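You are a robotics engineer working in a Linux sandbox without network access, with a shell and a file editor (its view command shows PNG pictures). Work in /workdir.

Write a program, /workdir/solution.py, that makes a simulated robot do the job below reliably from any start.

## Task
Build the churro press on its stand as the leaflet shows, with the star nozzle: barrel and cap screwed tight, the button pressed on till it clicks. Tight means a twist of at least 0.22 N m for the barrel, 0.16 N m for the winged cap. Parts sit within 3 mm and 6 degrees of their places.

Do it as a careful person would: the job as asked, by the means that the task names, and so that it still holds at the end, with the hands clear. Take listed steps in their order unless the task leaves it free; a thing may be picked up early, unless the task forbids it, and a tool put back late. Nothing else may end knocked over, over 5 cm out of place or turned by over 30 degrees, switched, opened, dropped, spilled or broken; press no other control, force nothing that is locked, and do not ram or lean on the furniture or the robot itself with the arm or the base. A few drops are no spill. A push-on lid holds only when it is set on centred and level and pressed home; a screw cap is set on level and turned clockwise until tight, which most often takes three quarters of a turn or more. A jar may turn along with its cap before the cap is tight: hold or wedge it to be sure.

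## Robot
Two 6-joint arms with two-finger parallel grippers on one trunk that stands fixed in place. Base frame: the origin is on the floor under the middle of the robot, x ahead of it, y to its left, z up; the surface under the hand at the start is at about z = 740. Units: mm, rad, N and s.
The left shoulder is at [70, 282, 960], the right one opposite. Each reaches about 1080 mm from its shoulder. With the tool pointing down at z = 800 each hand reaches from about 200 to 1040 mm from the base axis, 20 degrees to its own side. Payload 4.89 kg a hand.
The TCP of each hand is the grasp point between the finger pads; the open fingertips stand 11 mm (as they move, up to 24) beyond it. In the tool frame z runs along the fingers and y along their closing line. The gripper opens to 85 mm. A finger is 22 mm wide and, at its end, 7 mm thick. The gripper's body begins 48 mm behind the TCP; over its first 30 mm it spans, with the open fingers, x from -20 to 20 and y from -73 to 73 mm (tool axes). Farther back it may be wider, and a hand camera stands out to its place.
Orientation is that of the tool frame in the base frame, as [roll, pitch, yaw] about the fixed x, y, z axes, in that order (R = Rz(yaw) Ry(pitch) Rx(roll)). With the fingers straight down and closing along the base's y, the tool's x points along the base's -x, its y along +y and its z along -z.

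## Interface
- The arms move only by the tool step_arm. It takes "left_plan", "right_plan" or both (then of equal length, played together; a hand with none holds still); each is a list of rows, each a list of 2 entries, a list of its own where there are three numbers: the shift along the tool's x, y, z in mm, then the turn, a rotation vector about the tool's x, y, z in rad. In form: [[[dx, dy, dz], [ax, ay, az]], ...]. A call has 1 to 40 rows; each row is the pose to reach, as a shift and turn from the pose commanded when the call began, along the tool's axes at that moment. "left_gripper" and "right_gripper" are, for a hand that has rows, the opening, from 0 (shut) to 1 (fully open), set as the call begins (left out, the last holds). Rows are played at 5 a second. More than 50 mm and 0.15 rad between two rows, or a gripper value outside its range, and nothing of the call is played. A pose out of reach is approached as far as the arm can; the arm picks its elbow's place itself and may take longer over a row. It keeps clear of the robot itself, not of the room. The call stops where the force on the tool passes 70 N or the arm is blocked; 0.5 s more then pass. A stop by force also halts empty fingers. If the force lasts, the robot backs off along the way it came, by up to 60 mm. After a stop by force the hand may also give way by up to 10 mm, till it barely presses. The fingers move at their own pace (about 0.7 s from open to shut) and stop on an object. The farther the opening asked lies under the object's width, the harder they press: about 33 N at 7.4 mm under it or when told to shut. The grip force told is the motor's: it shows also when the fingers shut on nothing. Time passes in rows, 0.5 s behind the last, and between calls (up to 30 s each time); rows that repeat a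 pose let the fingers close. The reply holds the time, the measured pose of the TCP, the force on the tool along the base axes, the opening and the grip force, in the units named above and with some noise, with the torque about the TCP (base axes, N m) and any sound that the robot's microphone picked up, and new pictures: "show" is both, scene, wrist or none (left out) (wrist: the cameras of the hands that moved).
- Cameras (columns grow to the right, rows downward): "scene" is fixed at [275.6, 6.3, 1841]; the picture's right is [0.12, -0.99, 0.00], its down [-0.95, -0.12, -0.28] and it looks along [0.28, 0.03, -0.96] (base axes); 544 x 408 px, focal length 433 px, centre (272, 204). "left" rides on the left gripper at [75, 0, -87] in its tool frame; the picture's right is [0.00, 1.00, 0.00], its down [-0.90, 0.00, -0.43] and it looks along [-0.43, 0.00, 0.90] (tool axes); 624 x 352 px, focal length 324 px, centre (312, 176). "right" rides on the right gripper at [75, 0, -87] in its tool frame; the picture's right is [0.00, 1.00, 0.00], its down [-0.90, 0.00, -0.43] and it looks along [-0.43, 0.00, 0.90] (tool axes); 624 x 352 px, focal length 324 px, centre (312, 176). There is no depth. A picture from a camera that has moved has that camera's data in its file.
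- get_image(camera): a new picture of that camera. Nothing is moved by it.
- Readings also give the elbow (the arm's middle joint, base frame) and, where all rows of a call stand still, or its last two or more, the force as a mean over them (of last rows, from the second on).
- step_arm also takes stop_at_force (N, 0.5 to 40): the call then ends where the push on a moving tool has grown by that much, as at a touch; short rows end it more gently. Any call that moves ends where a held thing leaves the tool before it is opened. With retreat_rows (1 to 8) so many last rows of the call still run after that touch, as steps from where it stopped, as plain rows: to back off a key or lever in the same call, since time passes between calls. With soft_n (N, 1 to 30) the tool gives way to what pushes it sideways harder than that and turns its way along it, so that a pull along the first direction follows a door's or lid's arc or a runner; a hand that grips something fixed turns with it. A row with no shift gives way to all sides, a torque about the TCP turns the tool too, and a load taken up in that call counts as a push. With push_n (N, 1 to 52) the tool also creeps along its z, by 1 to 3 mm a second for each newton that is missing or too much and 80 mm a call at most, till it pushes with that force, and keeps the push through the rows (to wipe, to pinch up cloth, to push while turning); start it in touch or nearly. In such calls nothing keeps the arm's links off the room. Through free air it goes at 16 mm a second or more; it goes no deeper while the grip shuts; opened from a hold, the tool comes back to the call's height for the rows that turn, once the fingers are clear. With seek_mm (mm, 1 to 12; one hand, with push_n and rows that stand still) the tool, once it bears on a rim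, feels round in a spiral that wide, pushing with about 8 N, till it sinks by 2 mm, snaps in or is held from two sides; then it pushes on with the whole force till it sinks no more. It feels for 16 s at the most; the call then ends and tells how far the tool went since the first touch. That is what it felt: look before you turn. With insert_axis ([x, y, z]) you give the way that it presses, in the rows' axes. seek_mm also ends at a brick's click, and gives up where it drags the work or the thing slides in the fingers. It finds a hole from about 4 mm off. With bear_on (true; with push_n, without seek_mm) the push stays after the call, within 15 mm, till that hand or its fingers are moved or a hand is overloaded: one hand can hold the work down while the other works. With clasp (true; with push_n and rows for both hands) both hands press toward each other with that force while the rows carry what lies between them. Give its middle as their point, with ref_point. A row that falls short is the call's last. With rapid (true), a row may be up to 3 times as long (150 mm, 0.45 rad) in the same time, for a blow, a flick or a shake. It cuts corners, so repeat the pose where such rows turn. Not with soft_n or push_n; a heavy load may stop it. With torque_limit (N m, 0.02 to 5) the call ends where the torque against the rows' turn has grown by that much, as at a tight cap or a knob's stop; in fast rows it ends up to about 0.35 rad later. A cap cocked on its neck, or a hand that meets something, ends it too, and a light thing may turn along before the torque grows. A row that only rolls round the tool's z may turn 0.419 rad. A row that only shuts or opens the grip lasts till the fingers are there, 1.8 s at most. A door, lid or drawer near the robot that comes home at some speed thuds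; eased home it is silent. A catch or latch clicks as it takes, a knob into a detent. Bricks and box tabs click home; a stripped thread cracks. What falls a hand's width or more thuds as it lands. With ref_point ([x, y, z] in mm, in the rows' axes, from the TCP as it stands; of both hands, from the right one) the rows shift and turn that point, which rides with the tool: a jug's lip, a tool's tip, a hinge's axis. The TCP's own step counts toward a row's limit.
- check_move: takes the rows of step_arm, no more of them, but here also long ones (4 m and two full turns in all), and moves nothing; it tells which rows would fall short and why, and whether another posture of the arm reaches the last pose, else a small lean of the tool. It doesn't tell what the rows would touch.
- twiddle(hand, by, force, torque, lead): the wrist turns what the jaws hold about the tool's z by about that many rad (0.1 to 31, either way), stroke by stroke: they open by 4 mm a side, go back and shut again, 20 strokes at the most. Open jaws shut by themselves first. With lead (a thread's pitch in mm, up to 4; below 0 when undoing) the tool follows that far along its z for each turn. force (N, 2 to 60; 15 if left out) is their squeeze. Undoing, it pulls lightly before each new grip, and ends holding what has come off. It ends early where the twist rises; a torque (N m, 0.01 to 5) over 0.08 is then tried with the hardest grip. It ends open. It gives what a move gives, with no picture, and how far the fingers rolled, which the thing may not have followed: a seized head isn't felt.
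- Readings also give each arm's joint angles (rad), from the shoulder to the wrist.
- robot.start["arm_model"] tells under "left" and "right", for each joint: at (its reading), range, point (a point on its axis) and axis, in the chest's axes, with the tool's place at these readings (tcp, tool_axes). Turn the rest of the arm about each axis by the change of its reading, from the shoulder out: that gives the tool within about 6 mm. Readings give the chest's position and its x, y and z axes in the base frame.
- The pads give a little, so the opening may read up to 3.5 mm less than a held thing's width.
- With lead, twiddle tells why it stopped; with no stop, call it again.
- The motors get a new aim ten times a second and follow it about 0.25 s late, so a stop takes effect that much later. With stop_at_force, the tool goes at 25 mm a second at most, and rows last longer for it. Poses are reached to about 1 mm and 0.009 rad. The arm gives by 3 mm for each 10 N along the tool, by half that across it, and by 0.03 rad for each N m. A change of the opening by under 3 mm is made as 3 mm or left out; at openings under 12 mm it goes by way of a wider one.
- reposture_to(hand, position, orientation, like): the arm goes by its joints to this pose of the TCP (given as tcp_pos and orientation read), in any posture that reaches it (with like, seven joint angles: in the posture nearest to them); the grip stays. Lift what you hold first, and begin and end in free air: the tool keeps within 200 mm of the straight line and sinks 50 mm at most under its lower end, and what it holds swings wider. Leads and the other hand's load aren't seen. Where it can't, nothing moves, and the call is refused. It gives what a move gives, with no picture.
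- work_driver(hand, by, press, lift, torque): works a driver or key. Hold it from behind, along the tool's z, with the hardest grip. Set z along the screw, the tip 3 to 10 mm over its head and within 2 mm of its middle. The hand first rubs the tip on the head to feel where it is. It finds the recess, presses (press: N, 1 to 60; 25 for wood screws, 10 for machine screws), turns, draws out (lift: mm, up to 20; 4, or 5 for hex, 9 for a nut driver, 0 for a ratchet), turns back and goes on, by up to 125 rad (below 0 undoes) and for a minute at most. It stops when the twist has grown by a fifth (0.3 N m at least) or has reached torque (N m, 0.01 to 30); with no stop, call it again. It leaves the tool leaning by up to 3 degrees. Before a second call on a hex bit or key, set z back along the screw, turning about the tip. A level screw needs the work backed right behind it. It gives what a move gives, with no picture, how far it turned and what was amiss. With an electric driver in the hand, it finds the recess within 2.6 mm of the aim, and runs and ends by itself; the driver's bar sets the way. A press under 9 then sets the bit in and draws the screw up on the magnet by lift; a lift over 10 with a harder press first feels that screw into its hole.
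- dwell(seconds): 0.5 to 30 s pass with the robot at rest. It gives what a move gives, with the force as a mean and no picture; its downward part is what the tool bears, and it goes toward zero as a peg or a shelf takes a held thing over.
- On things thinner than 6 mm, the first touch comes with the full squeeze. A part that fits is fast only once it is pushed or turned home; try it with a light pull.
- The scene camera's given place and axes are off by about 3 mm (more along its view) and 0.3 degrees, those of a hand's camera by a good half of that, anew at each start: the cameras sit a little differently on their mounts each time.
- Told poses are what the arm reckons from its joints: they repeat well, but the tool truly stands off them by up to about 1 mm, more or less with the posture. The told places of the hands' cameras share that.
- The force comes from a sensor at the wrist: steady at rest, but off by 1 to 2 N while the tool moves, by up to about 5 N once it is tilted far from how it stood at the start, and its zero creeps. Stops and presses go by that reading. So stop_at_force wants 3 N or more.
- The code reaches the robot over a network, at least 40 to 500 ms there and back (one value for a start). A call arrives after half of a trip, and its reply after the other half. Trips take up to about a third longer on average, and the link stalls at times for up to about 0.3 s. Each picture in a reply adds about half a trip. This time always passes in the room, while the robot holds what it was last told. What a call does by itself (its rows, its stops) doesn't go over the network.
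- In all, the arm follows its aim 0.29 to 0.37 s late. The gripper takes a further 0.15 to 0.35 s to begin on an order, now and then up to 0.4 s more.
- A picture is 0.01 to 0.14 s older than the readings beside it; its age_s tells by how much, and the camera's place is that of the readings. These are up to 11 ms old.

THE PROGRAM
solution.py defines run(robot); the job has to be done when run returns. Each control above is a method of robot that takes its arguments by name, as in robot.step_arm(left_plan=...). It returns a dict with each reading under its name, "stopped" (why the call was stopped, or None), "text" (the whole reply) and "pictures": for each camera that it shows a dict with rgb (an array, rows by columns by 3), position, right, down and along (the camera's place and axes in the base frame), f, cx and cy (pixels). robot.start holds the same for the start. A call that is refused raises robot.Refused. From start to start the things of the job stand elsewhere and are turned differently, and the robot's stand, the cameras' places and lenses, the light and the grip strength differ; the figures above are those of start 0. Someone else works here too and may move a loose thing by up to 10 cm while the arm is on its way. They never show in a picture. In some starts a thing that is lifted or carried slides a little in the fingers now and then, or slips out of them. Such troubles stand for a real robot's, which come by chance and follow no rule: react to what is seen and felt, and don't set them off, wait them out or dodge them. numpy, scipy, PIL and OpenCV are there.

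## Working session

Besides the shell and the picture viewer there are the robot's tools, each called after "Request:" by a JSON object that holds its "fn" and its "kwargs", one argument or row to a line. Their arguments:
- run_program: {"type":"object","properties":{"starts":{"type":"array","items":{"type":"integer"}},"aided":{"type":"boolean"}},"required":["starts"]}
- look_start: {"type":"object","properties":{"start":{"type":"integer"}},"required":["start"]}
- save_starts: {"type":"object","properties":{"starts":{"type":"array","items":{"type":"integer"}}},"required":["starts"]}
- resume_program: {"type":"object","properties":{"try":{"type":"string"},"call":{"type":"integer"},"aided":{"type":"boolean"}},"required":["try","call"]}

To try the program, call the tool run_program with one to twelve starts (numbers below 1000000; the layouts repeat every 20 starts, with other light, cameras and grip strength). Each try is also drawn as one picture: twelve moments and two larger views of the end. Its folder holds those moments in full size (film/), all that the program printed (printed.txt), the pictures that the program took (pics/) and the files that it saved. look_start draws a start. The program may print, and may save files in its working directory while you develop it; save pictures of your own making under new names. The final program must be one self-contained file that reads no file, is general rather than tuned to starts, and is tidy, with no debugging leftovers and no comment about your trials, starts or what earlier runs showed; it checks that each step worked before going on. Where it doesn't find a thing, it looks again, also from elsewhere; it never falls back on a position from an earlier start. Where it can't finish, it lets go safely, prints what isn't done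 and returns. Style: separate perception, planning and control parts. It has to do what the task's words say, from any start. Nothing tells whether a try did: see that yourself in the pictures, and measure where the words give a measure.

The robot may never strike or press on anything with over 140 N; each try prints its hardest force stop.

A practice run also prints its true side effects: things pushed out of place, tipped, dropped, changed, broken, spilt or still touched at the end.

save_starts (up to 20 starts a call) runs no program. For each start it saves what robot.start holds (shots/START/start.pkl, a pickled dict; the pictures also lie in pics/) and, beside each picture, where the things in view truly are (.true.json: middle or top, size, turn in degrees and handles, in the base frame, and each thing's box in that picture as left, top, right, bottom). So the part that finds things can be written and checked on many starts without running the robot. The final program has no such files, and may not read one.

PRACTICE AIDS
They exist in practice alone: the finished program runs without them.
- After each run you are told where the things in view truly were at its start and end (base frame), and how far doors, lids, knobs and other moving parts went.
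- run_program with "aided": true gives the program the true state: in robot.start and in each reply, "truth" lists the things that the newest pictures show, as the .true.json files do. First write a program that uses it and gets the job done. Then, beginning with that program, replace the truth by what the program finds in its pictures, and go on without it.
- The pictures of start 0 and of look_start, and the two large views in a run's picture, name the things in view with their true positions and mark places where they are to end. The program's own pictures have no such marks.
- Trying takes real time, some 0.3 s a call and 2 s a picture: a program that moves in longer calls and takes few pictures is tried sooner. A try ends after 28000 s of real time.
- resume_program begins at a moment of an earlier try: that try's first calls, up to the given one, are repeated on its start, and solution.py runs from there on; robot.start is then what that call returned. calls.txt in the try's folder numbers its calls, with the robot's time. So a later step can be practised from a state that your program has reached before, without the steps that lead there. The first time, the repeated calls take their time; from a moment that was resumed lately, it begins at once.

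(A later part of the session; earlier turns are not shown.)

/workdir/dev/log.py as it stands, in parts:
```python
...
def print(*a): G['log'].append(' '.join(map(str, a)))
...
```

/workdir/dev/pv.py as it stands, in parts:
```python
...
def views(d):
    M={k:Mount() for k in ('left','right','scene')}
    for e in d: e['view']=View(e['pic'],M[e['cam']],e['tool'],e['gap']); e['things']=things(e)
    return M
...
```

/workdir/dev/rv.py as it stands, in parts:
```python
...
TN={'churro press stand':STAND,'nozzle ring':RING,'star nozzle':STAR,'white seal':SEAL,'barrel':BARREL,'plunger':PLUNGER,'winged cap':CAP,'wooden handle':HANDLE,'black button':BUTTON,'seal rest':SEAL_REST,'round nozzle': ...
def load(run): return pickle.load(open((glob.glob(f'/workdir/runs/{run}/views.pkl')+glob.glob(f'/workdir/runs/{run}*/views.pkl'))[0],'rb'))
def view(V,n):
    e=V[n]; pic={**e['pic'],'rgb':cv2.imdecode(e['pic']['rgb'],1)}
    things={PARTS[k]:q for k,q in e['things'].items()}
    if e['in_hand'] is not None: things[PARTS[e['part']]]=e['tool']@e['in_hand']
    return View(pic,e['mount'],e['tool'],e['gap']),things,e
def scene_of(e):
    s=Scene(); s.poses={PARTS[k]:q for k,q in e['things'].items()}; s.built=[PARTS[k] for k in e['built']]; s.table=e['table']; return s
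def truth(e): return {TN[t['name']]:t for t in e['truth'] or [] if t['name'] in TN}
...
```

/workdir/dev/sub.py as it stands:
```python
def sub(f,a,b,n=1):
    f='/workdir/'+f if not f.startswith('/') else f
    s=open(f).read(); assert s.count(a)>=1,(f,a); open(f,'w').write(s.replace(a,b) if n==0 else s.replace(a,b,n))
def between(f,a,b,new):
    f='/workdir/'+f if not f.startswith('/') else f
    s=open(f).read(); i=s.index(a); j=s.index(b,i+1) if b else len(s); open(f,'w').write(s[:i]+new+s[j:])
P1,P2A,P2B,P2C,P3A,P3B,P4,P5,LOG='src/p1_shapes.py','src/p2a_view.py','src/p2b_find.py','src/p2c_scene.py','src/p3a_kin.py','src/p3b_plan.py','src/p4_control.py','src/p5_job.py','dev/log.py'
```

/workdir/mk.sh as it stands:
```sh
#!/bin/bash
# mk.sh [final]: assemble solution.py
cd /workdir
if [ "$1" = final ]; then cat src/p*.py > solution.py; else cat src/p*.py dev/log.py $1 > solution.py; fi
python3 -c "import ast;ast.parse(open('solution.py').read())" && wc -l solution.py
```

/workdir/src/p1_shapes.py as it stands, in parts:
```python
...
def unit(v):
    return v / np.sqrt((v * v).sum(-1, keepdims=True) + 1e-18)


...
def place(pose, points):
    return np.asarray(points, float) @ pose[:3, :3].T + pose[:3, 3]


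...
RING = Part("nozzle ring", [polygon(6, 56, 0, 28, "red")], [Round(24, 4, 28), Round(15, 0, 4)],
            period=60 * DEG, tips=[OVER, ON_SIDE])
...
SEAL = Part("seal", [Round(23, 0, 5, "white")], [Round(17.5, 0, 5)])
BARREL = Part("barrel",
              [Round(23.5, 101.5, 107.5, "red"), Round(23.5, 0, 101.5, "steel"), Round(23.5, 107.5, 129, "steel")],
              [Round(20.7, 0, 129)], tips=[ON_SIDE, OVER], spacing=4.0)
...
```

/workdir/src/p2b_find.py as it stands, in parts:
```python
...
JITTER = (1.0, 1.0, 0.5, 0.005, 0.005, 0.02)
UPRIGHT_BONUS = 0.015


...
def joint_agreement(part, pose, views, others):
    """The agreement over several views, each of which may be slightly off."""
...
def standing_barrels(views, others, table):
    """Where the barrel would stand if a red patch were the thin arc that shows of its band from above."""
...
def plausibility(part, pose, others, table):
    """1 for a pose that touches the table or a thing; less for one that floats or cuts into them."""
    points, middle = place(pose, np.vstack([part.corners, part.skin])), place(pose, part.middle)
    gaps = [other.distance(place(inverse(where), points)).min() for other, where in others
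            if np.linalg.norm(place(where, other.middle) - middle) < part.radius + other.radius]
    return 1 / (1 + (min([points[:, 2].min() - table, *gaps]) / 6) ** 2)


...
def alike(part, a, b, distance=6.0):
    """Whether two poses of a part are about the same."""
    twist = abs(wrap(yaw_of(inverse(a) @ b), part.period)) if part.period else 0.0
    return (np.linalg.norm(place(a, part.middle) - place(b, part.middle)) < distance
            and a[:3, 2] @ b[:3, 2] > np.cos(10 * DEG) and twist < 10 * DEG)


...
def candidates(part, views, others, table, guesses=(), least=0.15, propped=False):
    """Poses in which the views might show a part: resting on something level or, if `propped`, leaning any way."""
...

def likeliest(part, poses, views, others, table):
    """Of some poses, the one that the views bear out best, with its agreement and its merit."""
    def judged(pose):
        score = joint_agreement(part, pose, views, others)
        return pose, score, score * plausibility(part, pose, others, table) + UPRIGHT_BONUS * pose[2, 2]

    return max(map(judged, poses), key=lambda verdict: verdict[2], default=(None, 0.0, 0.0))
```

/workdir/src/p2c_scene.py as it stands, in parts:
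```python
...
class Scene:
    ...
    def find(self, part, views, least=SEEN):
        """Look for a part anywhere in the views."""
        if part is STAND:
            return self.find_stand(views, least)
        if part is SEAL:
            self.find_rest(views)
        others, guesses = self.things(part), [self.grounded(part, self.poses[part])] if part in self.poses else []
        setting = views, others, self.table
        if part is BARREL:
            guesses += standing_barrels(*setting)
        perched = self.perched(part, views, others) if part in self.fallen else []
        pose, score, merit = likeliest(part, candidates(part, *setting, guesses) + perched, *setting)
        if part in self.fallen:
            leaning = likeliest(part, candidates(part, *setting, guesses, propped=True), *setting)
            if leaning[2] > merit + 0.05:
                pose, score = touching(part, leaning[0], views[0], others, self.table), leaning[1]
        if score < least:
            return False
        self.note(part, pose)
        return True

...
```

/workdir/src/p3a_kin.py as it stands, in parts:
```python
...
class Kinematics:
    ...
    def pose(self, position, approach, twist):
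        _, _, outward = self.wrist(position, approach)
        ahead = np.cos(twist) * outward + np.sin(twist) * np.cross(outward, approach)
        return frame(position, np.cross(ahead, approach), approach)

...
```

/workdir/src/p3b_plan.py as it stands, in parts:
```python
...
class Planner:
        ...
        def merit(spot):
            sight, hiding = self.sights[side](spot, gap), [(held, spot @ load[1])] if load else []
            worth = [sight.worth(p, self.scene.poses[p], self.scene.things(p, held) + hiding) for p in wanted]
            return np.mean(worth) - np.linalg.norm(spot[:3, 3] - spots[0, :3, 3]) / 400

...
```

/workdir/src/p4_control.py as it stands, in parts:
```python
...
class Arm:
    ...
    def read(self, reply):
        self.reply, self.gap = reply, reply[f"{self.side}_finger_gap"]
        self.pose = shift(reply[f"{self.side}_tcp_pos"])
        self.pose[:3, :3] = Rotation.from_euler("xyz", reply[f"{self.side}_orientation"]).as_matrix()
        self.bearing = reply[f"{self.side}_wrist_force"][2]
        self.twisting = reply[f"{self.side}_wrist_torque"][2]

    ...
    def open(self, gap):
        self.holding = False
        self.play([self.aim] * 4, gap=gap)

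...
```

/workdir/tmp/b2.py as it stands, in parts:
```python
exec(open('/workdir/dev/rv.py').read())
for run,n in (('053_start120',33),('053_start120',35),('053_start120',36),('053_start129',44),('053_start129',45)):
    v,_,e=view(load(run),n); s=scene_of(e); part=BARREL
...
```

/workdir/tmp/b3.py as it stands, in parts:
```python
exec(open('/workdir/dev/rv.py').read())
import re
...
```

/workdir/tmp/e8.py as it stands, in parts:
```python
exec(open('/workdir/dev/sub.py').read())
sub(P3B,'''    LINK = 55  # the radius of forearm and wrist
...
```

```bash
cd /workdir; cat > tmp/e1.py <<'EOF'
exec(open('/workdir/dev/sub.py').read())
sub(P2B,'''def likeliest(part, poses, views, others, table):
    """Of some poses, the one that the views bear out best, with its agreement and its merit."""
    def judged(pose):
        score = joint_agreement(part, pose, views, others)
        return pose, score, score * plausibility(part, pose, others, table) + UPRIGHT_BONUS * pose[2, 2]
''','''def likeliest(part, poses, views, others, table, favoured=None):
    """Of some poses, the one that the views bear out best, with its agreement and its merit."""
    def judged(pose):
        score, bonus = joint_agreement(part, pose, views, others), UPRIGHT_BONUS * pose[2, 2]
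        if favoured is not None and alike(part, pose, favoured):
            bonus += FAVOURED_BONUS
        return pose, score, score * plausibility(part, pose, others, table) + bonus
''',1)
sub(P2B,'UPRIGHT_BONUS = 0.015\n','UPRIGHT_BONUS, FAVOURED_BONUS = 0.015, 0.05\n',1)
sub(P2C,'''        setting = views, others, self.table
        if part is BARREL:
            guesses += standing_barrels(*setting)
''','''        setting, favoured = (views, others, self.table), None
        if part is BARREL:
            guesses += standing_barrels(*setting)
            favoured = self.poses.get(part)  # seen end-on, it looks much the same either way round
''',1)
sub(P2C,'''candidates(part, *setting, guesses) + perched, *setting)''','''candidates(part, *setting, guesses) + perched, *setting, favoured)''',1)
EOF
python3 tmp/e1.py; cat > tmp/b4.py <<'EOF'
exec(open('/workdir/dev/rv.py').read())
for run,n in (('053_start120',33),('053_start120',35),('053_start120',36),('053_start129',44),('053_start129',45),('043_start73',28),('043_start73',29),('043_start80',28),('043_start80',29)):
    v,_,e=view(load(run),n); s=scene_of(e); part=BARREL
    print(run,n,s.find(part,[v]),(place(s.poses[part],part.middle)-truth(e)[part]['centre']).round(1))
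EOF
python3 tmp/b4.py; tail -17 tmp/mc4.txt | cut -c1-200; ./mk.sh
```

```text
053_start120 33 True [-0.7 -0.6 -0.6]
053_start120 35 True [-1.  -0.8 -0.4]
053_start120 36 True [-1.7 -0.2 -0.5]
053_start129 44 True [-0.2  0.1 -0.6]
053_start129 45 True [-0.7 -0.4 -0.5]
043_start73 28 True [-0.5  0.2 -0.5]
043_start73 29 True [-0.6  0.3 -0.7]
043_start80 28 True [-0.3 -0.7 -0.3]
043_start80 29 True [-63.2 -49.3  -0.5]
nozzle ring 0 t0.2/0 [('F', 14)] BAD 0 []
nozzle ring 180 t3.2/6 [('90(45/45) 0(45/45) F', 7), ('90(45/45) 0(30/60) F', 2), ('180(0/0) 90(45/45) 0(45/45) F', 2), ('90(30/60) 0(45/45) F', 1)] BAD 0 []
nozzle ring 90 t0.9/2 [('0(45/45) F', 9), ('0(30/60) F', 2), ('90(0/0) 0(30/60) F', 2), ('90(0/0) 0(45/45) F', 1)] BAD 0 []
star nozzle 0 t0.8/4 [('F', 11), ('0(0/0) F', 2), ('0(15/15) F', 1)] BAD 0 []
star nozzle 90 t2.3/6 [('0(45/45) F', 10), ('90(0/0) 0(45/45) F', 2), ('0(47/45) F', 1), ('90(0/0) 0(47/45) F', 1)] BAD 0 []
seal 0 t0.3/1 [('F', 13), ('0(0/0) F', 1)] BAD 0 []
barrel 0 t0.3/2 [('F', 13), ('0(45/45) F', 1)] BAD 0 []
barrel 90 t1.6/3 [('0(45/45) F', 7), ('0(46/45) F', 2), ('0(30/60) F', 1), ('90(11/11) 0(30/60) F', 1)] BAD 1 ['13:NONE']
barrel 180 t8.7/21 [('90(45/45) 0(45/45) F', 7), ('90(30/60) 0(45/45) F', 2), ('180(0/0) 90(30/60) 0(45/45) F', 1), ('180(0/0) 90(30/60) 0(33/60) F', 1)] BAD 0 []
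plunger 0 t0.3/0 [('F', 14)] BAD 0 []
2047 solution.py
```

Request:
{"fn": "run_program", "kwargs": {
  "starts": [132,133,134,135,136,137,138,139,140,141,142,143],
  "aided": true
}}

```text
start 132: the program ran to its end; ended at 680 s after 323 calls; force stops 0; side effects: none; picture: runs/057_start132/film.png
truly, at the start (base frame, mm): churro press stand middle [691.0, 10.0, 753.0], turned -90.0 degrees; nozzle ring middle [540.0, 173.0, 754.0], turned -83.0 degrees; star nozzle middle [463.0, 258.0, 745.0], turned 58.0 degrees; white seal middle [629.0, 316.0, 754.0], turned -62.0 degrees; plunger middle [704.0, -167.0, 837.0], turned 171.0 degrees; wooden handle middle [571.0, -114.0, 748.0], turned -73.0 degrees; barrel middle [895.0, 4.0, 764.0], turned -89.0 degrees; winged cap middle [926.0, -167.0, 749.0], turned -82.0 degrees; black button middle [534.0, -226.0, 748.0], turned -85.0 degrees; round nozzle middle [670.0, 210.0, 745.0], turned -90.0 degrees; seal rest middle [629.0, 316.0, 746.0], turned -62.0 degrees; square nozzle middle [750.0, 255.0, 745.0], turned -90.0 degrees; leaflet middle [913.0, 350.0, 873.0], turned -84.0 degrees
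truly, at the end (base frame, mm): churro press stand middle [691.0, 10.0, 753.0], turned -90.0 degrees; nozzle ring middle [691.0, 10.0, 770.0], turned -91.0 degrees; star nozzle middle [691.0, 10.0, 765.0], turned 42.0 degrees; white seal middle [691.0, 12.0, 772.0], turned -99.0 degrees; plunger middle [691.0, 10.0, 872.0], turned -180.0 degrees; wooden handle middle [690.0, 11.0, 951.0], turned -90.0 degrees; barrel middle [691.0, 10.0, 840.0], turned -58.0 degrees; winged cap middle [691.0, 10.0, 902.0], turned -89.0 degrees; black button middle [691.0, 10.0, 967.0], turned -73.0 degrees
[323 p60 t680] END built 9 cpu 41

start 133: the program ran to its end; ended at 984 s after 399 calls; force stops 0; side effects: none; picture: runs/057_start133/film.png
truly, at the start (base frame, mm): churro press stand middle [789.0, 124.0, 753.0], turned 7.0 degrees; nozzle ring middle [778.0, 420.0, 754.0], turned -147.0 degrees; star nozzle middle [513.0, 193.0, 745.0], turned 130.0 degrees; white seal middle [574.0, 294.0, 754.0], turned -75.0 degrees; plunger middle [583.0, -73.0, 837.0], turned 143.0 degrees; wooden handle middle [814.0, -315.0, 748.0], turned 142.0 degrees; barrel middle [956.0, 28.0, 764.0], turned 178.0 degrees; winged cap middle [773.0, -57.0, 749.0], turned 159.0 degrees; black button middle [909.0, -150.0, 748.0], turned -94.0 degrees; seal rest middle [574.0, 294.0, 746.0], turned -75.0 degrees; round nozzle middle [770.0, 260.0, 745.0], turned -90.0 degrees; square nozzle middle [850.0, 305.0, 745.0], turned -90.0 degrees
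truly, at the end (base frame, mm): churro press stand middle [789.0, 124.0, 753.0], turned 7.0 degrees; nozzle ring middle [789.0, 124.0, 770.0], turned -175.0 degrees; wooden handle middle [789.0, 124.0, 951.0], turned -172.0 degrees; barrel middle [789.0, 124.0, 840.0], turned -158.0 degrees; winged cap middle [789.0, 124.0, 902.0], turned -172.0 degrees; black button middle [789.0, 124.0, 967.0], turned -65.0 degrees; seal rest middle [574.0, 294.0, 746.0], turned -75.0 degrees
[399 p73 t984] END built 9 cpu 55

start 134: the program ran to its end; ended at 907 s after 428 calls; force stops 0; side effects: none; picture: runs/057_start134/film.png
truly, at the start (base frame, mm): churro press stand middle [841.0, 40.0, 753.0], turned -99.0 degrees; nozzle ring middle [638.0, -86.0, 754.0], turned -104.0 degrees; star nozzle middle [500.0, 143.0, 745.0], turned -14.0 degrees; white seal middle [633.0, 220.0, 754.0], turned -59.0 degrees; plunger middle [943.0, -93.0, 837.0], turned -80.0 degrees; wooden handle middle [613.0, 122.0, 748.0], turned -59.0 degrees; barrel middle [673.0, -367.0, 764.0], turned -116.0 degrees; winged cap middle [806.0, -170.0, 749.0], turned -22.0 degrees; black button middle [620.0, -222.0, 748.0], turned 133.0 degrees; seal rest middle [633.0, 220.0, 746.0], turned -59.0 degrees; round nozzle middle [770.0, 160.0, 745.0], turned -90.0 degrees; square nozzle middle [850.0, 205.0, 745.0], turned -90.0 degrees
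truly, at the end (base frame, mm): churro press stand middle [801.0, 40.0, 753.0], turned -98.0 degrees; nozzle ring middle [801.0, 40.0, 770.0], turned -100.0 degrees; plunger middle [801.0, 40.0, 872.0], turned -66.0 degrees; wooden handle middle [801.0, 40.0, 951.0], turned -98.0 degrees; barrel middle [801.0, 40.0, 840.0], turned -84.0 degrees; winged cap middle [801.0, 40.0, 902.0], turned -99.0 degrees; black button middle [801.0, 40.0, 967.0], turned 156.0 degrees
winged cap: the press isn't where it was
[428 p74 t907] END built 9 cpu 55

start 135: the program ran to its end; ended at 795 s after 329 calls; force stops 0; side effects: none; picture: runs/057_start135/film.png
truly, at the start (base frame, mm): churro press stand middle [555.0, 68.0, 753.0], turned 17.0 degrees; nozzle ring middle [475.0, 233.0, 754.0], turned 94.0 degrees; star nozzle middle [794.0, 157.0, 745.0], turned -24.0 degrees; white seal middle [535.0, 317.0, 754.0], turned -125.0 degrees; plunger middle [802.0, -122.0, 837.0], turned 108.0 degrees; wooden handle middle [780.0, -269.0, 748.0], turned -66.0 degrees; barrel middle [458.0, -171.0, 764.0], turned 88.0 degrees; winged cap middle [691.0, 95.0, 749.0], turned 93.0 degrees; black button middle [377.0, -196.0, 748.0], turned 67.0 degrees; round nozzle middle [670.0, 210.0, 745.0], turned -90.0 degrees; square nozzle middle [750.0, 255.0, 745.0], turned -90.0 degrees; seal rest middle [535.0, 317.0, 746.0], turned -125.0 degrees; leaflet middle [967.0, 364.0, 873.0], turned -82.0 degrees
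truly, at the end (base frame, mm): churro press stand middle [555.0, 68.0, 753.0], turned 17.0 degrees; nozzle ring middle [555.0, 68.0, 770.0], turned 75.0 degrees; plunger middle [555.0, 68.0, 872.0], turned 133.0 degrees; wooden handle middle [555.0, 68.0, 951.0], turned 17.0 degrees; barrel middle [555.0, 68.0, 840.0], turned 76.0 degrees; winged cap middle [555.0, 68.0, 902.0], turned -162.0 degrees; black button middle [555.0, 68.0, 967.0], turned 84.0 degrees; seal rest middle [536.0, 317.0, 746.0], turned -124.0 degrees
[329 p60 t794] END built 9 cpu 44

start 136: the program ran to its end; ended at 801 s after 368 calls; force stops 0; side effects: none; picture: runs/057_start136/film.png
truly, at the start (base frame, mm): churro press stand middle [638.0, 78.0, 753.0], turned -9.0 degrees; nozzle ring middle [658.0, 229.0, 754.0], turned 140.0 degrees; star nozzle middle [818.0, 111.0, 745.0], turned -148.0 degrees; white seal middle [721.0, 366.0, 754.0], turned -121.0 degrees; plunger middle [859.0, 12.0, 837.0], turned -115.0 degrees; wooden handle middle [574.0, -128.0, 748.0], turned -72.0 degrees; barrel middle [682.0, -288.0, 764.0], turned 53.0 degrees; winged cap middle [953.0, -174.0, 749.0], turned 68.0 degrees; black button middle [869.0, -313.0, 748.0], turned 131.0 degrees; round nozzle middle [770.0, 210.0, 745.0], turned -90.0 degrees; seal rest middle [721.0, 366.0, 746.0], turned -121.0 degrees; square nozzle middle [850.0, 255.0, 745.0], turned -90.0 degrees
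truly, at the end (base frame, mm): churro press stand middle [638.0, 78.0, 753.0], turned -9.0 degrees; nozzle ring middle [639.0, 78.0, 770.0], turned 109.0 degrees; plunger middle [638.0, 79.0, 872.0], turned -121.0 degrees; wooden handle middle [639.0, 78.0, 951.0], turned -9.0 degrees; barrel middle [639.0, 78.0, 840.0], turned 52.0 degrees; winged cap middle [639.0, 78.0, 902.0], turned -8.0 degrees; black button middle [638.0, 79.0, 967.0], turned 170.0 degrees
[368 p64 t800] END built 9 cpu 48

start 137: the program ran to its end; ended at 711 s after 348 calls; force stops 0; side effects: none; picture: runs/057_start137/film.png
truly, at the start (base frame, mm): churro press stand middle [669.0, -57.0, 753.0], turned -16.0 degrees; nozzle ring middle [427.0, 135.0, 754.0], turned 49.0 degrees; star nozzle middle [578.0, 141.0, 745.0], turned 102.0 degrees; white seal middle [588.0, 218.0, 754.0], turned -120.0 degrees; plunger middle [371.0, -207.0, 837.0], turned -144.0 degrees; wooden handle middle [629.0, -408.0, 748.0], turned -169.0 degrees; barrel middle [654.0, -277.0, 764.0], turned -125.0 degrees; winged cap middle [513.0, -143.0, 749.0], turned -119.0 degrees; black button middle [840.0, -219.0, 748.0], turned -109.0 degrees; seal rest middle [588.0, 218.0, 746.0], turned -120.0 degrees; round nozzle middle [670.0, 210.0, 745.0], turned -90.0 degrees; square nozzle middle [750.0, 255.0, 745.0], turned -90.0 degrees
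truly, at the end (base frame, mm): churro press stand middle [669.0, -57.0, 753.0], turned -16.0 degrees; nozzle ring middle [669.0, -57.0, 770.0], turned 42.0 degrees; star nozzle middle [669.0, -56.0, 765.0], turned 86.0 degrees; white seal middle [669.0, -56.0, 772.0], turned -151.0 degrees; barrel middle [669.0, -57.0, 840.0], turned -91.0 degrees; black button middle [668.0, -57.0, 967.0], turned -99.0 degrees
[348 p60 t711] END built 9 cpu 42

start 138: the program ran to its end; ended at 815 s after 406 calls; force stops 0; side effects: none; picture: runs/057_start138/film.png
truly, at the start (base frame, mm): churro press stand middle [598.0, -16.0, 753.0], turned -65.0 degrees; nozzle ring middle [647.0, 184.0, 754.0], turned -17.0 degrees; star nozzle middle [764.0, 332.0, 745.0], turned 75.0 degrees; white seal middle [645.0, 293.0, 754.0], turned -98.0 degrees; plunger middle [568.0, -203.0, 837.0], turned -55.0 degrees; wooden handle middle [883.0, -71.0, 748.0], turned 148.0 degrees; barrel middle [654.0, -343.0, 764.0], turned -25.0 degrees; winged cap middle [797.0, 59.0, 749.0], turned 45.0 degrees; black button middle [649.0, -154.0, 748.0], turned 97.0 degrees; seal rest middle [645.0, 293.0, 746.0], turned -98.0 degrees; round nozzle middle [720.0, 210.0, 745.0], turned -90.0 degrees; square nozzle middle [800.0, 255.0, 745.0], turned -90.0 degrees
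truly, at the end (base frame, mm): churro press stand middle [598.0, -16.0, 753.0], turned -66.0 degrees; nozzle ring middle [598.0, -16.0, 770.0], turned -7.0 degrees; plunger middle [598.0, -16.0, 872.0], turned -44.0 degrees; wooden handle middle [598.0, -16.0, 951.0], turned 115.0 degrees; barrel middle [598.0, -16.0, 840.0], turned 66.0 degrees; winged cap middle [598.0, -16.0, 902.0], turned -63.0 degrees; black button middle [598.0, -16.0, 967.0], turned 116.0 degrees
barrel: it slipped out of the fingers
wooden handle: it slipped out of the fingers
[406 p68 t815] END built 9 cpu 54

start 139: the program ran to its end; ended at 797 s after 350 calls; force stops 0; side effects: none; picture: runs/057_start139/film.png
truly, at the start (base frame, mm): churro press stand middle [673.0, 108.0, 753.0], turned 75.0 degrees; nozzle ring middle [609.0, 272.0, 754.0], turned -121.0 degrees; star nozzle middle [790.0, 402.0, 745.0], turned -84.0 degrees; white seal middle [608.0, 364.0, 754.0], turned -115.0 degrees; plunger middle [911.0, 48.0, 837.0], turned -117.0 degrees; wooden handle middle [897.0, -208.0, 748.0], turned 109.0 degrees; barrel middle [695.0, -73.0, 764.0], turned -55.0 degrees; winged cap middle [462.0, 8.0, 749.0], turned 54.0 degrees; black button middle [758.0, -243.0, 748.0], turned 46.0 degrees; seal rest middle [608.0, 364.0, 746.0], turned -115.0 degrees; round nozzle middle [720.0, 260.0, 745.0], turned -90.0 degrees
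truly, at the end (base frame, mm): churro press stand middle [673.0, 108.0, 753.0], turned 75.0 degrees; nozzle ring middle [673.0, 108.0, 770.0], turned -167.0 degrees; plunger middle [673.0, 108.0, 872.0], turned -118.0 degrees; wooden handle middle [673.0, 108.0, 951.0], turned 76.0 degrees; barrel middle [673.0, 108.0, 840.0], turned -30.0 degrees; winged cap middle [673.0, 108.0, 902.0], turned 74.0 degrees; black button middle [673.0, 108.0, 967.0], turned 74.0 degrees
[350 p62 t796] END built 9 cpu 44

start 140: the program ran to its end; ended at 731 s after 330 calls; force stops 0; side effects: none; picture: runs/057_start140/film.png
truly, at the start (base frame, mm): churro press stand middle [457.0, 86.0, 753.0], turned -74.0 degrees; nozzle ring middle [615.0, 151.0, 754.0], turned 43.0 degrees; star nozzle middle [799.0, 263.0, 745.0], turned -174.0 degrees; white seal middle [594.0, 417.0, 754.0], turned -84.0 degrees; plunger middle [781.0, -221.0, 837.0], turned -64.0 degrees; wooden handle middle [694.0, 170.0, 748.0], turned 80.0 degrees; barrel middle [814.0, -47.0, 764.0], turned -142.0 degrees; winged cap middle [607.0, -256.0, 749.0], turned -64.0 degrees; black button middle [653.0, 61.0, 748.0], turned 1.0 degrees; round nozzle middle [670.0, 310.0, 745.0], turned -90.0 degrees; seal rest middle [594.0, 417.0, 746.0], turned -84.0 degrees; square nozzle middle [750.0, 355.0, 745.0], turned -90.0 degrees
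truly, at the end (base frame, mm): churro press stand middle [457.0, 86.0, 753.0], turned -74.0 degrees; nozzle ring middle [457.0, 86.0, 770.0], turned 44.0 degrees; plunger middle [458.0, 86.0, 872.0], turned -32.0 degrees; wooden handle middle [458.0, 86.0, 951.0], turned 106.0 degrees; barrel middle [457.0, 86.0, 840.0], turned -119.0 degrees; winged cap middle [457.0, 86.0, 902.0], turned -73.0 degrees; black button middle [457.0, 86.0, 967.0], turned -15.0 degrees; seal rest middle [594.0, 417.0, 746.0], turned -83.0 degrees
[330 p60 t731] END built 9 cpu 43

start 141: the program ran to its end; ended at 752 s after 339 calls; force stops 0; side effects: none; picture: runs/057_start141/film.png
truly, at the start (base frame, mm): churro press stand middle [507.0, 128.0, 753.0], turned 154.0 degrees; nozzle ring middle [693.0, -64.0, 754.0], turned 78.0 degrees; star nozzle middle [669.0, 109.0, 745.0], turned -66.0 degrees; white seal middle [602.0, 294.0, 754.0], turned -55.0 degrees; plunger middle [463.0, -238.0, 837.0], turned 65.0 degrees; wooden handle middle [533.0, -401.0, 748.0], turned -175.0 degrees; barrel middle [585.0, -213.0, 764.0], turned -64.0 degrees; winged cap middle [446.0, -43.0, 749.0], turned 101.0 degrees; black button middle [607.0, -7.0, 748.0], turned -83.0 degrees; seal rest middle [602.0, 294.0, 746.0], turned -55.0 degrees; square nozzle middle [750.0, 255.0, 745.0], turned -90.0 degrees; round nozzle middle [670.0, 210.0, 745.0], turned -90.0 degrees; leaflet middle [947.0, 365.0, 873.0], turned -79.0 degrees
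truly, at the end (base frame, mm): churro press stand middle [507.0, 128.0, 753.0], turned 154.0 degrees; nozzle ring middle [507.0, 128.0, 770.0], turned 92.0 degrees; star nozzle middle [507.0, 128.0, 765.0], turned -75.0 degrees; white seal middle [507.0, 130.0, 772.0], turned -91.0 degrees; wooden handle middle [508.0, 128.0, 951.0], turned 154.0 degrees; barrel middle [507.0, 128.0, 840.0], turned -5.0 degrees; winged cap middle [507.0, 128.0, 902.0], turned 155.0 degrees; black button middle [507.0, 128.0, 967.0], turned -71.0 degrees
[339 p60 t752] END built 9 cpu 44

start 142: the program ran to its end; ended at 740 s after 324 calls; force stops 0; side effects: none; picture: runs/057_start142/film.png
truly, at the start (base frame, mm): churro press stand middle [491.0, 169.0, 753.0], turned -101.0 degrees; nozzle ring middle [727.0, 77.0, 754.0], turned 65.0 degrees; star nozzle middle [662.0, 215.0, 745.0], turned -18.0 degrees; white seal middle [588.0, 453.0, 754.0], turned -119.0 degrees; plunger middle [752.0, -66.0, 837.0], turned 3.0 degrees; wooden handle middle [584.0, -237.0, 748.0], turned -32.0 degrees; barrel middle [450.0, -74.0, 764.0], turned 121.0 degrees; winged cap middle [647.0, -50.0, 749.0], turned -49.0 degrees; black button middle [475.0, -222.0, 748.0], turned 176.0 degrees; round nozzle middle [670.0, 310.0, 745.0], turned -90.0 degrees; square nozzle middle [750.0, 355.0, 745.0], turned -90.0 degrees; seal rest middle [588.0, 453.0, 746.0], turned -119.0 degrees; leaflet middle [950.0, 331.0, 873.0], turned -88.0 degrees
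truly, at the end (base frame, mm): churro press stand middle [491.0, 169.0, 753.0], turned -101.0 degrees; nozzle ring middle [491.0, 169.0, 770.0], turned 77.0 degrees; star nozzle middle [491.0, 170.0, 765.0], turned -30.0 degrees; white seal middle [491.0, 171.0, 772.0], turned -166.0 degrees; wooden handle middle [492.0, 169.0, 951.0], turned 79.0 degrees; barrel middle [491.0, 169.0, 840.0], turned 78.0 degrees; winged cap middle [491.0, 169.0, 902.0], turned 79.0 degrees; black button middle [491.0, 169.0, 967.0], turned -153.0 degrees; seal rest middle [588.0, 453.0, 746.0], turned -119.0 degrees
[324 p60 t740] END built 9 cpu 44

start 143: the program ran to its end; ended at 693 s after 326 calls; force stops 0; side effects: none; picture: runs/057_start143/film.png
truly, at the start (base frame, mm): churro press stand middle [700.0, 70.0, 753.0], turned -90.0 degrees; nozzle ring middle [804.0, 205.0, 754.0], turned -152.0 degrees; star nozzle middle [506.0, 114.0, 745.0], turned -64.0 degrees; white seal middle [518.0, 349.0, 754.0], turned -130.0 degrees; plunger middle [637.0, -199.0, 837.0], turned 65.0 degrees; wooden handle middle [854.0, -16.0, 748.0], turned 86.0 degrees; barrel middle [556.0, -45.0, 764.0], turned 67.0 degrees; winged cap middle [674.0, -91.0, 749.0], turned 87.0 degrees; black button middle [592.0, -340.0, 748.0], turned 134.0 degrees; round nozzle middle [720.0, 260.0, 745.0], turned -90.0 degrees; seal rest middle [518.0, 349.0, 746.0], turned -130.0 degrees; square nozzle middle [800.0, 305.0, 745.0], turned -90.0 degrees
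truly, at the end (base frame, mm): churro press stand middle [700.0, 70.0, 753.0], turned -90.0 degrees; nozzle ring middle [700.0, 70.0, 770.0], turned -152.0 degrees; star nozzle middle [700.0, 71.0, 765.0], turned -64.0 degrees; white seal middle [699.0, 72.0, 772.0], turned -156.0 degrees; wooden handle middle [700.0, 70.0, 951.0], turned 89.0 degrees; barrel middle [700.0, 70.0, 840.0], turned 31.0 degrees; winged cap middle [700.0, 70.0, 902.0], turned 91.0 degrees; black button middle [700.0, 70.0, 967.0], turned 163.0 degrees; seal rest middle [518.0, 349.0, 746.0], turned -130.0 degrees
[326 p60 t693] END built 9 cpu 47
```

```bash
cd /workdir; ls runs/057_start143; sed -n '/^STAND = /,/^GOES_ON/p' src/p1_shapes.py | cut -c1-170 | head -70; grep -h "seated seal" runs/05[237]*/log.txt | cut -c1-120 | awk '{$1=$2=$3="";print}' | head -40
```

```text
calls.txt
film
film.png
log.txt
pics
printed.txt
solution.py
views.pkl
STAND = Part("stand", [Round(70, 13, 16, "black", 66), Round(70, 0, 13, "black"), polygon(6, 70.3, 16, 26, "black")],
             [polygon(6, 57, 16, 24.5), polygon(6, 60, 24.5, 26)], period=60 * DEG, spacing=4.0)
RING = Part("nozzle ring", [polygon(6, 56, 0, 28, "red")], [Round(24, 4, 28), Round(15, 0, 4)],
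            period=60 * DEG, tips=[OVER, ON_SIDE])
STAR = nozzle("star nozzle", "yellow", [polygon(3, 9.8, 0, 10, phase=a) for a in (0, np.pi)], 60 * DEG)
SEAL = Part("seal", [Round(23, 0, 5, "white")], [Round(17.5, 0, 5)])
BARREL = Part("barrel",
              [Round(23.5, 101.5, 107.5, "red"), Round(23.5, 0, 101.5, "steel"), Round(23.5, 107.5, 129, "steel")],
              [Round(20.7, 0, 129)], tips=[ON_SIDE, OVER], spacing=4.0)
PLUNGER = Part("plunger", [Round(19.8, 0, 15, "black"), Round(6, 15, 168, "mirror"), Round(4, 168, 191.7, "mirror"),
                           Round(4, 191.7, 193.2, "mirror", 2.8)], tips=[Y * 95 * DEG])
CAP = Part("winged cap", [Round(27.5, 0, 17.7, "red"), block(115.6, 15.6, 10.3, 16.1, "red")],
           [Round(6.5, 13.5, 17.7), Round(24, 0, 13.5)], period=np.pi, tips=[OVER, X * np.pi / 2])
HANDLE = Part("wooden handle", [block(103.3, 23.6, 0, 15.8, "wood")], [Round(4.7, 0, 15.8)],
              period=np.pi, tips=[X * np.pi / 2])
BUTTON = Part("button", [Round(11.8, 0, 12.3, "black"), Round(11.8, 12.3, 16, "black", 8)], [Round(4.6, 0, 10)],
              tips=[OVER, ON_SIDE], spacing=1.5)
SEAL_REST = Part("seal rest", [block(68, 12, 0, 12, "wood")], period=np.pi)
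ROUND_NOZZLE = nozzle("round nozzle", "green", [Round(6, 0, 10)], 0.0)
SQUARE_NOZZLE = nozzle("square nozzle", "blue", [polygon(4, 11, 0, 10)], 90 * DEG)

# The leaflet is a board that leans back; its origin is the dark disc of its view from above.
LEAFLET = Part("leaflet", [Round(34, 0, 0.1, "black"), block(420, 300, -2, 0, "white", middle=(-126, 103))],
               period=2 * np.pi, spacing=8.0)
LEAFLET.rests = [turn(X * 60 * DEG)]

PRESS = (STAND, RING, STAR, SEAL, BARREL, PLUNGER, CAP, HANDLE, BUTTON)
BYSTANDERS = (SEAL_REST, ROUND_NOZZLE, SQUARE_NOZZLE)
# Height of each part's underside over the table in the finished press.
SEAT = {STAND: 0, RING: 16, STAR: 20, SEAL: 30, BARREL: 35, PLUNGER: 35, CAP: 153, HANDLE: 203, BUTTON: 219}
# The part whose axis each one is centred on as it goes in.
GOES_ON = {RING: STAND, STAR: RING, SEAL: RING, BARREL: RING,
   seated seal True 0.62 [-0.1 0.8 -1.6] err[ 0.6 -1. -0.9] tilt0/0
   seated seal True 0.56 [-1.8 0.8 -1.8] err[-0.5 0.7 -2.9] tilt0/0
   seated seal True 0.65 [ 0.7 2.3 -0.4] err[ 1.6 -0.2 -1.6] tilt0/0
   seated seal True 0.56 [-0.5 1.5 -1. ] err[ 0.8 0.2 -0.4] tilt0/0
   seated seal True 0.66 [-0.4 1.6 -1. ] err[ 0.5 0. -2. ] tilt0/0
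   seated seal True 0.66 [-0.3 1.1 -0.8] err[ 1. 0.1 -1.6] tilt0/0
   seated seal True 0.72 [ 0.4 2.1 -1. ] err[ 0.4 0.3 -0.9] tilt0/0
   seated seal True 0.50 [ 0.2 1.8 -1. ] err[ 1.4 -0.1 -1.9] tilt0/0
   seated seal True 0.58 [ 0.3 1.2 -1.4] err[ 0.1 0.3 -2.4] tilt0/0
   seated seal True 0.68 [-0.5 1.8 -1.1] err[-0.4 -0.9 -1.2] tilt0/0
   seated seal True 0.62 [ 0.7 1.8 -1. ] err[ 0.4 0.6 -1. ] tilt0/0
   seated seal True 0.64 [-0.2 1.3 -1.1] err[ 1.2 0.5 -1.2] tilt0/0
   seated seal True 0.56 [ 0.8 1.2 -1.6] err[-0.2 -0.1 -2.4] tilt0/0
   seated seal True 0.66 [-0.6 2.2 -1. ] err[-0.1 0.6 -1.7] tilt0/0
   seated seal True 0.61 [-0.5 1.4 -1.3] err[-0.4 0.8 -2.4] tilt0/0
   seated seal True 0.58 [ 0.7 0.9 -1.7] err[ 1.9 -0.3 -2. ] tilt0/0
   seated seal True 0.61 [ 0.2 1.7 -1.7] err[ 1. 0.3 -2.5] tilt0/0
   seated seal True 0.59 [-0.2 1.3 -0.9] err[ 0.5 -0.4 -1.7] tilt0/0
   seated seal True 0.44 [-0.1 1.1 -1.2] err[ 0.7 0.1 -0.5] tilt0/0
   seated seal True 0.58 [-0.7 1. -1.3] err[ 0.2 -0.3 -2. ] tilt0/0
   seated seal True 0.76 [ 0.5 1.8 -1.4] err[ 0.2 -0.2 -2. ] tilt0/0
   seated seal True 0.41 [-0.8 2. -1.6] err[ 0.2 -0.1 -2.3] tilt0/0
   seated seal True 0.67 [ 0.3 1.9 -1.1] err[ 0.2 0.4 -2.7] tilt0/0
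   seated seal True 0.59 [ 0. 1.8 -1.2] err[ 0.6 0.2 -1.6] tilt0/0
   seated seal True 0.61 [ 0.7 2.2 -1.2] err[ 1.2 0.6 -1.6] tilt0/0
   seated seal True 0.64 [-0.5 1.5 -1.5] err[ 0.5 0.3 -2.2] tilt0/0
   seated seal True 0.67 [ 1.7 1.3 -2. ] err[ 0.6 0.5 -2.1] tilt1/0
   seated seal True 0.57 [ 0.3 1.5 -1.4] err[ 0.4 0.2 -1.3] tilt0/0
   seated seal True 0.62 [-0.5 1.6 -1.1] err[ 1.3 0.2 -1.6] tilt0/0
   seated seal True 0.67 [ 0.6 1.2 -1.4] err[ 0.4 0.6 -3.1] tilt0/0
   seated seal True 0.72 [ 0. 1.8 -0.9] err[ 0.8 -0. -1.9] tilt0/0
   seated seal True 0.55 [-0.6 0.9 -1.4] err[ 1.2 0.1 -1.5] tilt0/0
   seated seal True 0.67 [-0.2 2. -0.8] err[ 0.5 0.8 -1.6] tilt0/0
   seated seal True 0.72 [-0.4 1.9 -1.3] err[ 0.4 -0.1 -0.8] tilt0/0
   seated seal True 0.69 [ 0.1 1.8 -1.4] err[ 0.7 -0. -1.8] tilt0/0
   seated seal True 0.66 [-0.4 1.2 -1. ] err[ 0.1 -0.4 -1.9] tilt0/0
```

```bash
cd /workdir; cat > tmp/b5.py <<'EOF'
exec(open('/workdir/dev/rv.py').read())
import collections
C=collections.Counter(); R=[]
for d in sorted(glob.glob('/workdir/runs/0[45]*')):
    try: V=pickle.load(open(d+'/views.pkl','rb'))
    except Exception: continue
    if not V: continue
    held=[e for e in V.values() if e['part']=='seal' and e['in_hand'] is not None]
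    es=[e for e in V.values() if e['part']=='seal' and e['in_hand'] is None and SEAL in truth(e) and RING in truth(e) and abs(truth(e)[SEAL]['centre'][2]-772)<2 and np.hypot(*np.subtract(truth(e)[SEAL]['centre'],truth(e)[RING]['centre'])[:2])<5]
    if not es or not held: continue
    t=truth(es[-1]); o=np.subtract(t[SEAL]['centre'],t[RING]['centre'])[:2]; h=held[-1]
    out=unit(np.r_[((h['tool']@h['in_hand'])[:3,3]-h['tool'][:3,3])[:2],0])[:2]
    th=truth(h).get(SEAL); err=(place(h['tool']@h['in_hand'],SEAL.middle)-th['centre'])[:2] if th else [np.nan]*2
    R.append([o@out,o@[-out[1],out[0]],out[1],np.dot(err,out),h['in_hand'][1,3],o[1]]); C[tuple(o)]+=1
R=np.array(R); print(len(R),np.nanmean(R,0),np.nanstd(R,0)); print(sorted(C.items(),key=lambda kv:-kv[1]))
for sg in (1,-1): q=R[R[:,2]*sg>0.5]; print(sg,len(q),np.nanmean(q,0))
EOF
timeout 500 python3 tmp/b5.py 2>&1 | sed 's/np.float64//g'
```

```text
/workdir/tmp/b5.py:16: RuntimeWarning: Mean of empty slice
  for sg in (1,-1): q=R[R[:,2]*sg>0.5]; print(sg,len(q),np.nanmean(q,0))
90 [ -1.17  -0.16  -0.9    0.2  -18.54   0.99] [0.54 0.58 0.16 0.43 0.18 0.57]
[(((-1.0), (1.0)), 31), (((0.0), (1.0)), 28), (((-1.0), (2.0)), 7), (((-1.0), (0.0)), 5), (((0.0), (2.0)), 5), (((1.0), (0.0)), 3), (((1.0), (1.0)), 3), (((0.0), (0.0)), 3), (((-2.0), (1.0)), 2), (((-2.0), (0.0)), 1), (((-1.0), (-1.0)), 1), (((-2.0), (2.0)), 1)]
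1 0 [nan nan nan nan nan nan]
-1 87 [ -1.18  -0.15  -0.93   0.22 -18.53   1.03]
```

```bash
cd /workdir; python3 dev/st.py 057 | cut -c1-400; cat tmp/chance.py dev/chaos.py; ./mk.sh "tmp/chance.py dev/chaos.py"; tail -16 tmp/mc4.txt | cut -c1-200
```

```text
057_start132 t680 END built 9 cpu 41 
057_start133 t984 END built 9 cpu 55 
057_start134 ring@p13:OTHER MOVED stand [802.0, 40.0, 770.0] [801.0, 40.0, 753.0] | cap@p59:notfound | "winged cap: the press isn't where it was" | t907 END built 9 cpu 55 
057_start135 ring@p13:seek | t794 END built 9 cpu 44 
057_start136 cap@p51:seek | t800 END built 9 cpu 48 
057_start137 ring@p13:seek | t711 END built 9 cpu 42 
057_start138 barrel@p29:! stopped in row 14 (right hand): the held thing left the tool   | "barrel: it slipped out of the fingers" | handle@p55:! stopped in row 5 (right hand): the held thing left the tool   | "wooden handle: it slipped out of the fingers" | t815 END built 9 cpu 54 
057_start139 ring@p10:notfound | t796 END built 9 cpu 44 
057_start140 t731 END built 9 cpu 43 
057_start141 t752 END built 9 cpu 44 
057_start142 t740 END built 9 cpu 44 
057_start143 t693 END built 9 cpu 47 
CHANCE = dict(all=0.5, nozzle=0.2, ring=0.3)


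# ---- dev: let go of parts in mid-carry, to practise the recoveries
import os as _os
_rng = np.random.default_rng(int.from_bytes(_os.urandom(4), 'little'))
G['most'] = 1100
G['drop'] = {p for p in PRESS[1:] if _rng.random() < CHANCE.get(p.name.split()[-1], CHANCE['all'])}
_go = Job.go
def _go2(s, goal, *a):
    if s.plan and s.arm.holding and s.plan.part in G['drop'] and _rng.random() < 0.75:
        G['drop'].discard(s.plan.part)
        arm = s.arm
        path = s.planner.route(arm.side, arm.aim, goal, arm.gap, s.load)
        if path is not None:
            way = arm.rows(path + ([s.over_press(Planner.HOVER)] if s.plan.into_press else []), 30)
            k = int(_rng.integers(0, len(way)))
            if k: arm.play(way[:k])
            _say('  ! DEV DROP', k, len(way), 'at', (arm.pose @ s.in_hand)[:3, 3] - [*s.scene.poses[STAND][:2, 3], 740])
            arm.play(way[k:k + 3], gap=min(85, arm.gap + 8)); arm.holding = None
            arm.play([arm.aim] * 2)
            raise Mishap('dev drop')
    return _go(s, goal, *a)
Job.go = _go2
2071 solution.py
star nozzle 0 t0.8/4 [('F', 11), ('0(0/0) F', 2), ('0(15/15) F', 1)] BAD 0 []
star nozzle 90 t2.3/6 [('0(45/45) F', 10), ('90(0/0) 0(45/45) F', 2), ('0(47/45) F', 1), ('90(0/0) 0(47/45) F', 1)] BAD 0 []
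seal 0 t0.3/1 [('F', 13), ('0(0/0) F', 1)] BAD 0 []
barrel 0 t0.3/2 [('F', 13), ('0(45/45) F', 1)] BAD 0 []
barrel 90 t1.6/3 [('0(45/45) F', 7), ('0(46/45) F', 2), ('0(30/60) F', 1), ('90(11/11) 0(30/60) F', 1)] BAD 1 ['13:NONE']
barrel 180 t8.7/21 [('90(45/45) 0(45/45) F', 7), ('90(30/60) 0(45/45) F', 2), ('180(0/0) 90(30/60) 0(45/45) F', 1), ('180(0/0) 90(30/60) 0(33/60) F', 1)] BAD 0 []
plunger 0 t0.3/0 [('F', 14)] BAD 0 []
plunger 95 t1.8/4 [('0(50/45) F', 8), ('0(51/45) F', 2), ('0(36/60) F', 1), ('95(9/9) 0(50/45) F', 1)] BAD 0 []
winged cap 0 t0.4/1 [('F', 11), ('0(0/0) F', 2), ('0(15/15) F', 1)] BAD 0 []
winged cap 180 t3.3/15 [('60(60/60) F', 5), ('60(60/66) F', 5), ('180(0/0) 60(45/75) F', 2), ('60(45/75) F', 1)] BAD 0 []
winged cap 90 t0.6/1 [('55(0/35) F', 12), ('55(15/38) F', 2)] BAD 0 []
wooden handle 0 t0.3/1 [('F', 10), ('0(15/15) F', 2), ('0(0/0) F', 2)] BAD 0 []
wooden handle 90 t1.1/4 [('42(0/48) F', 11), ('42(15/50) F', 2), ('90(30/30) 42(0/48) F', 1)] BAD 0 []
button 0 t0.7/3 [('F', 9), ('0(15/15) F', 5)] BAD 0 []
button 180 t10.5/33 [('90(45/45) 0(45/45) F', 4), ('90(45/45) 0(30/60) F', 3), ('90(45/45) 0(31/60) F', 2), ('180(0/0) 90(45/46) 0(31/60) F', 1)] BAD 0 []
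button 90 t2.2/6 [('0(45/45) F', 4), ('0(30/60) F', 2), ('0(31/60) F', 2), ('90(5/5) 0(30/60) F', 1)] BAD 0 []
```

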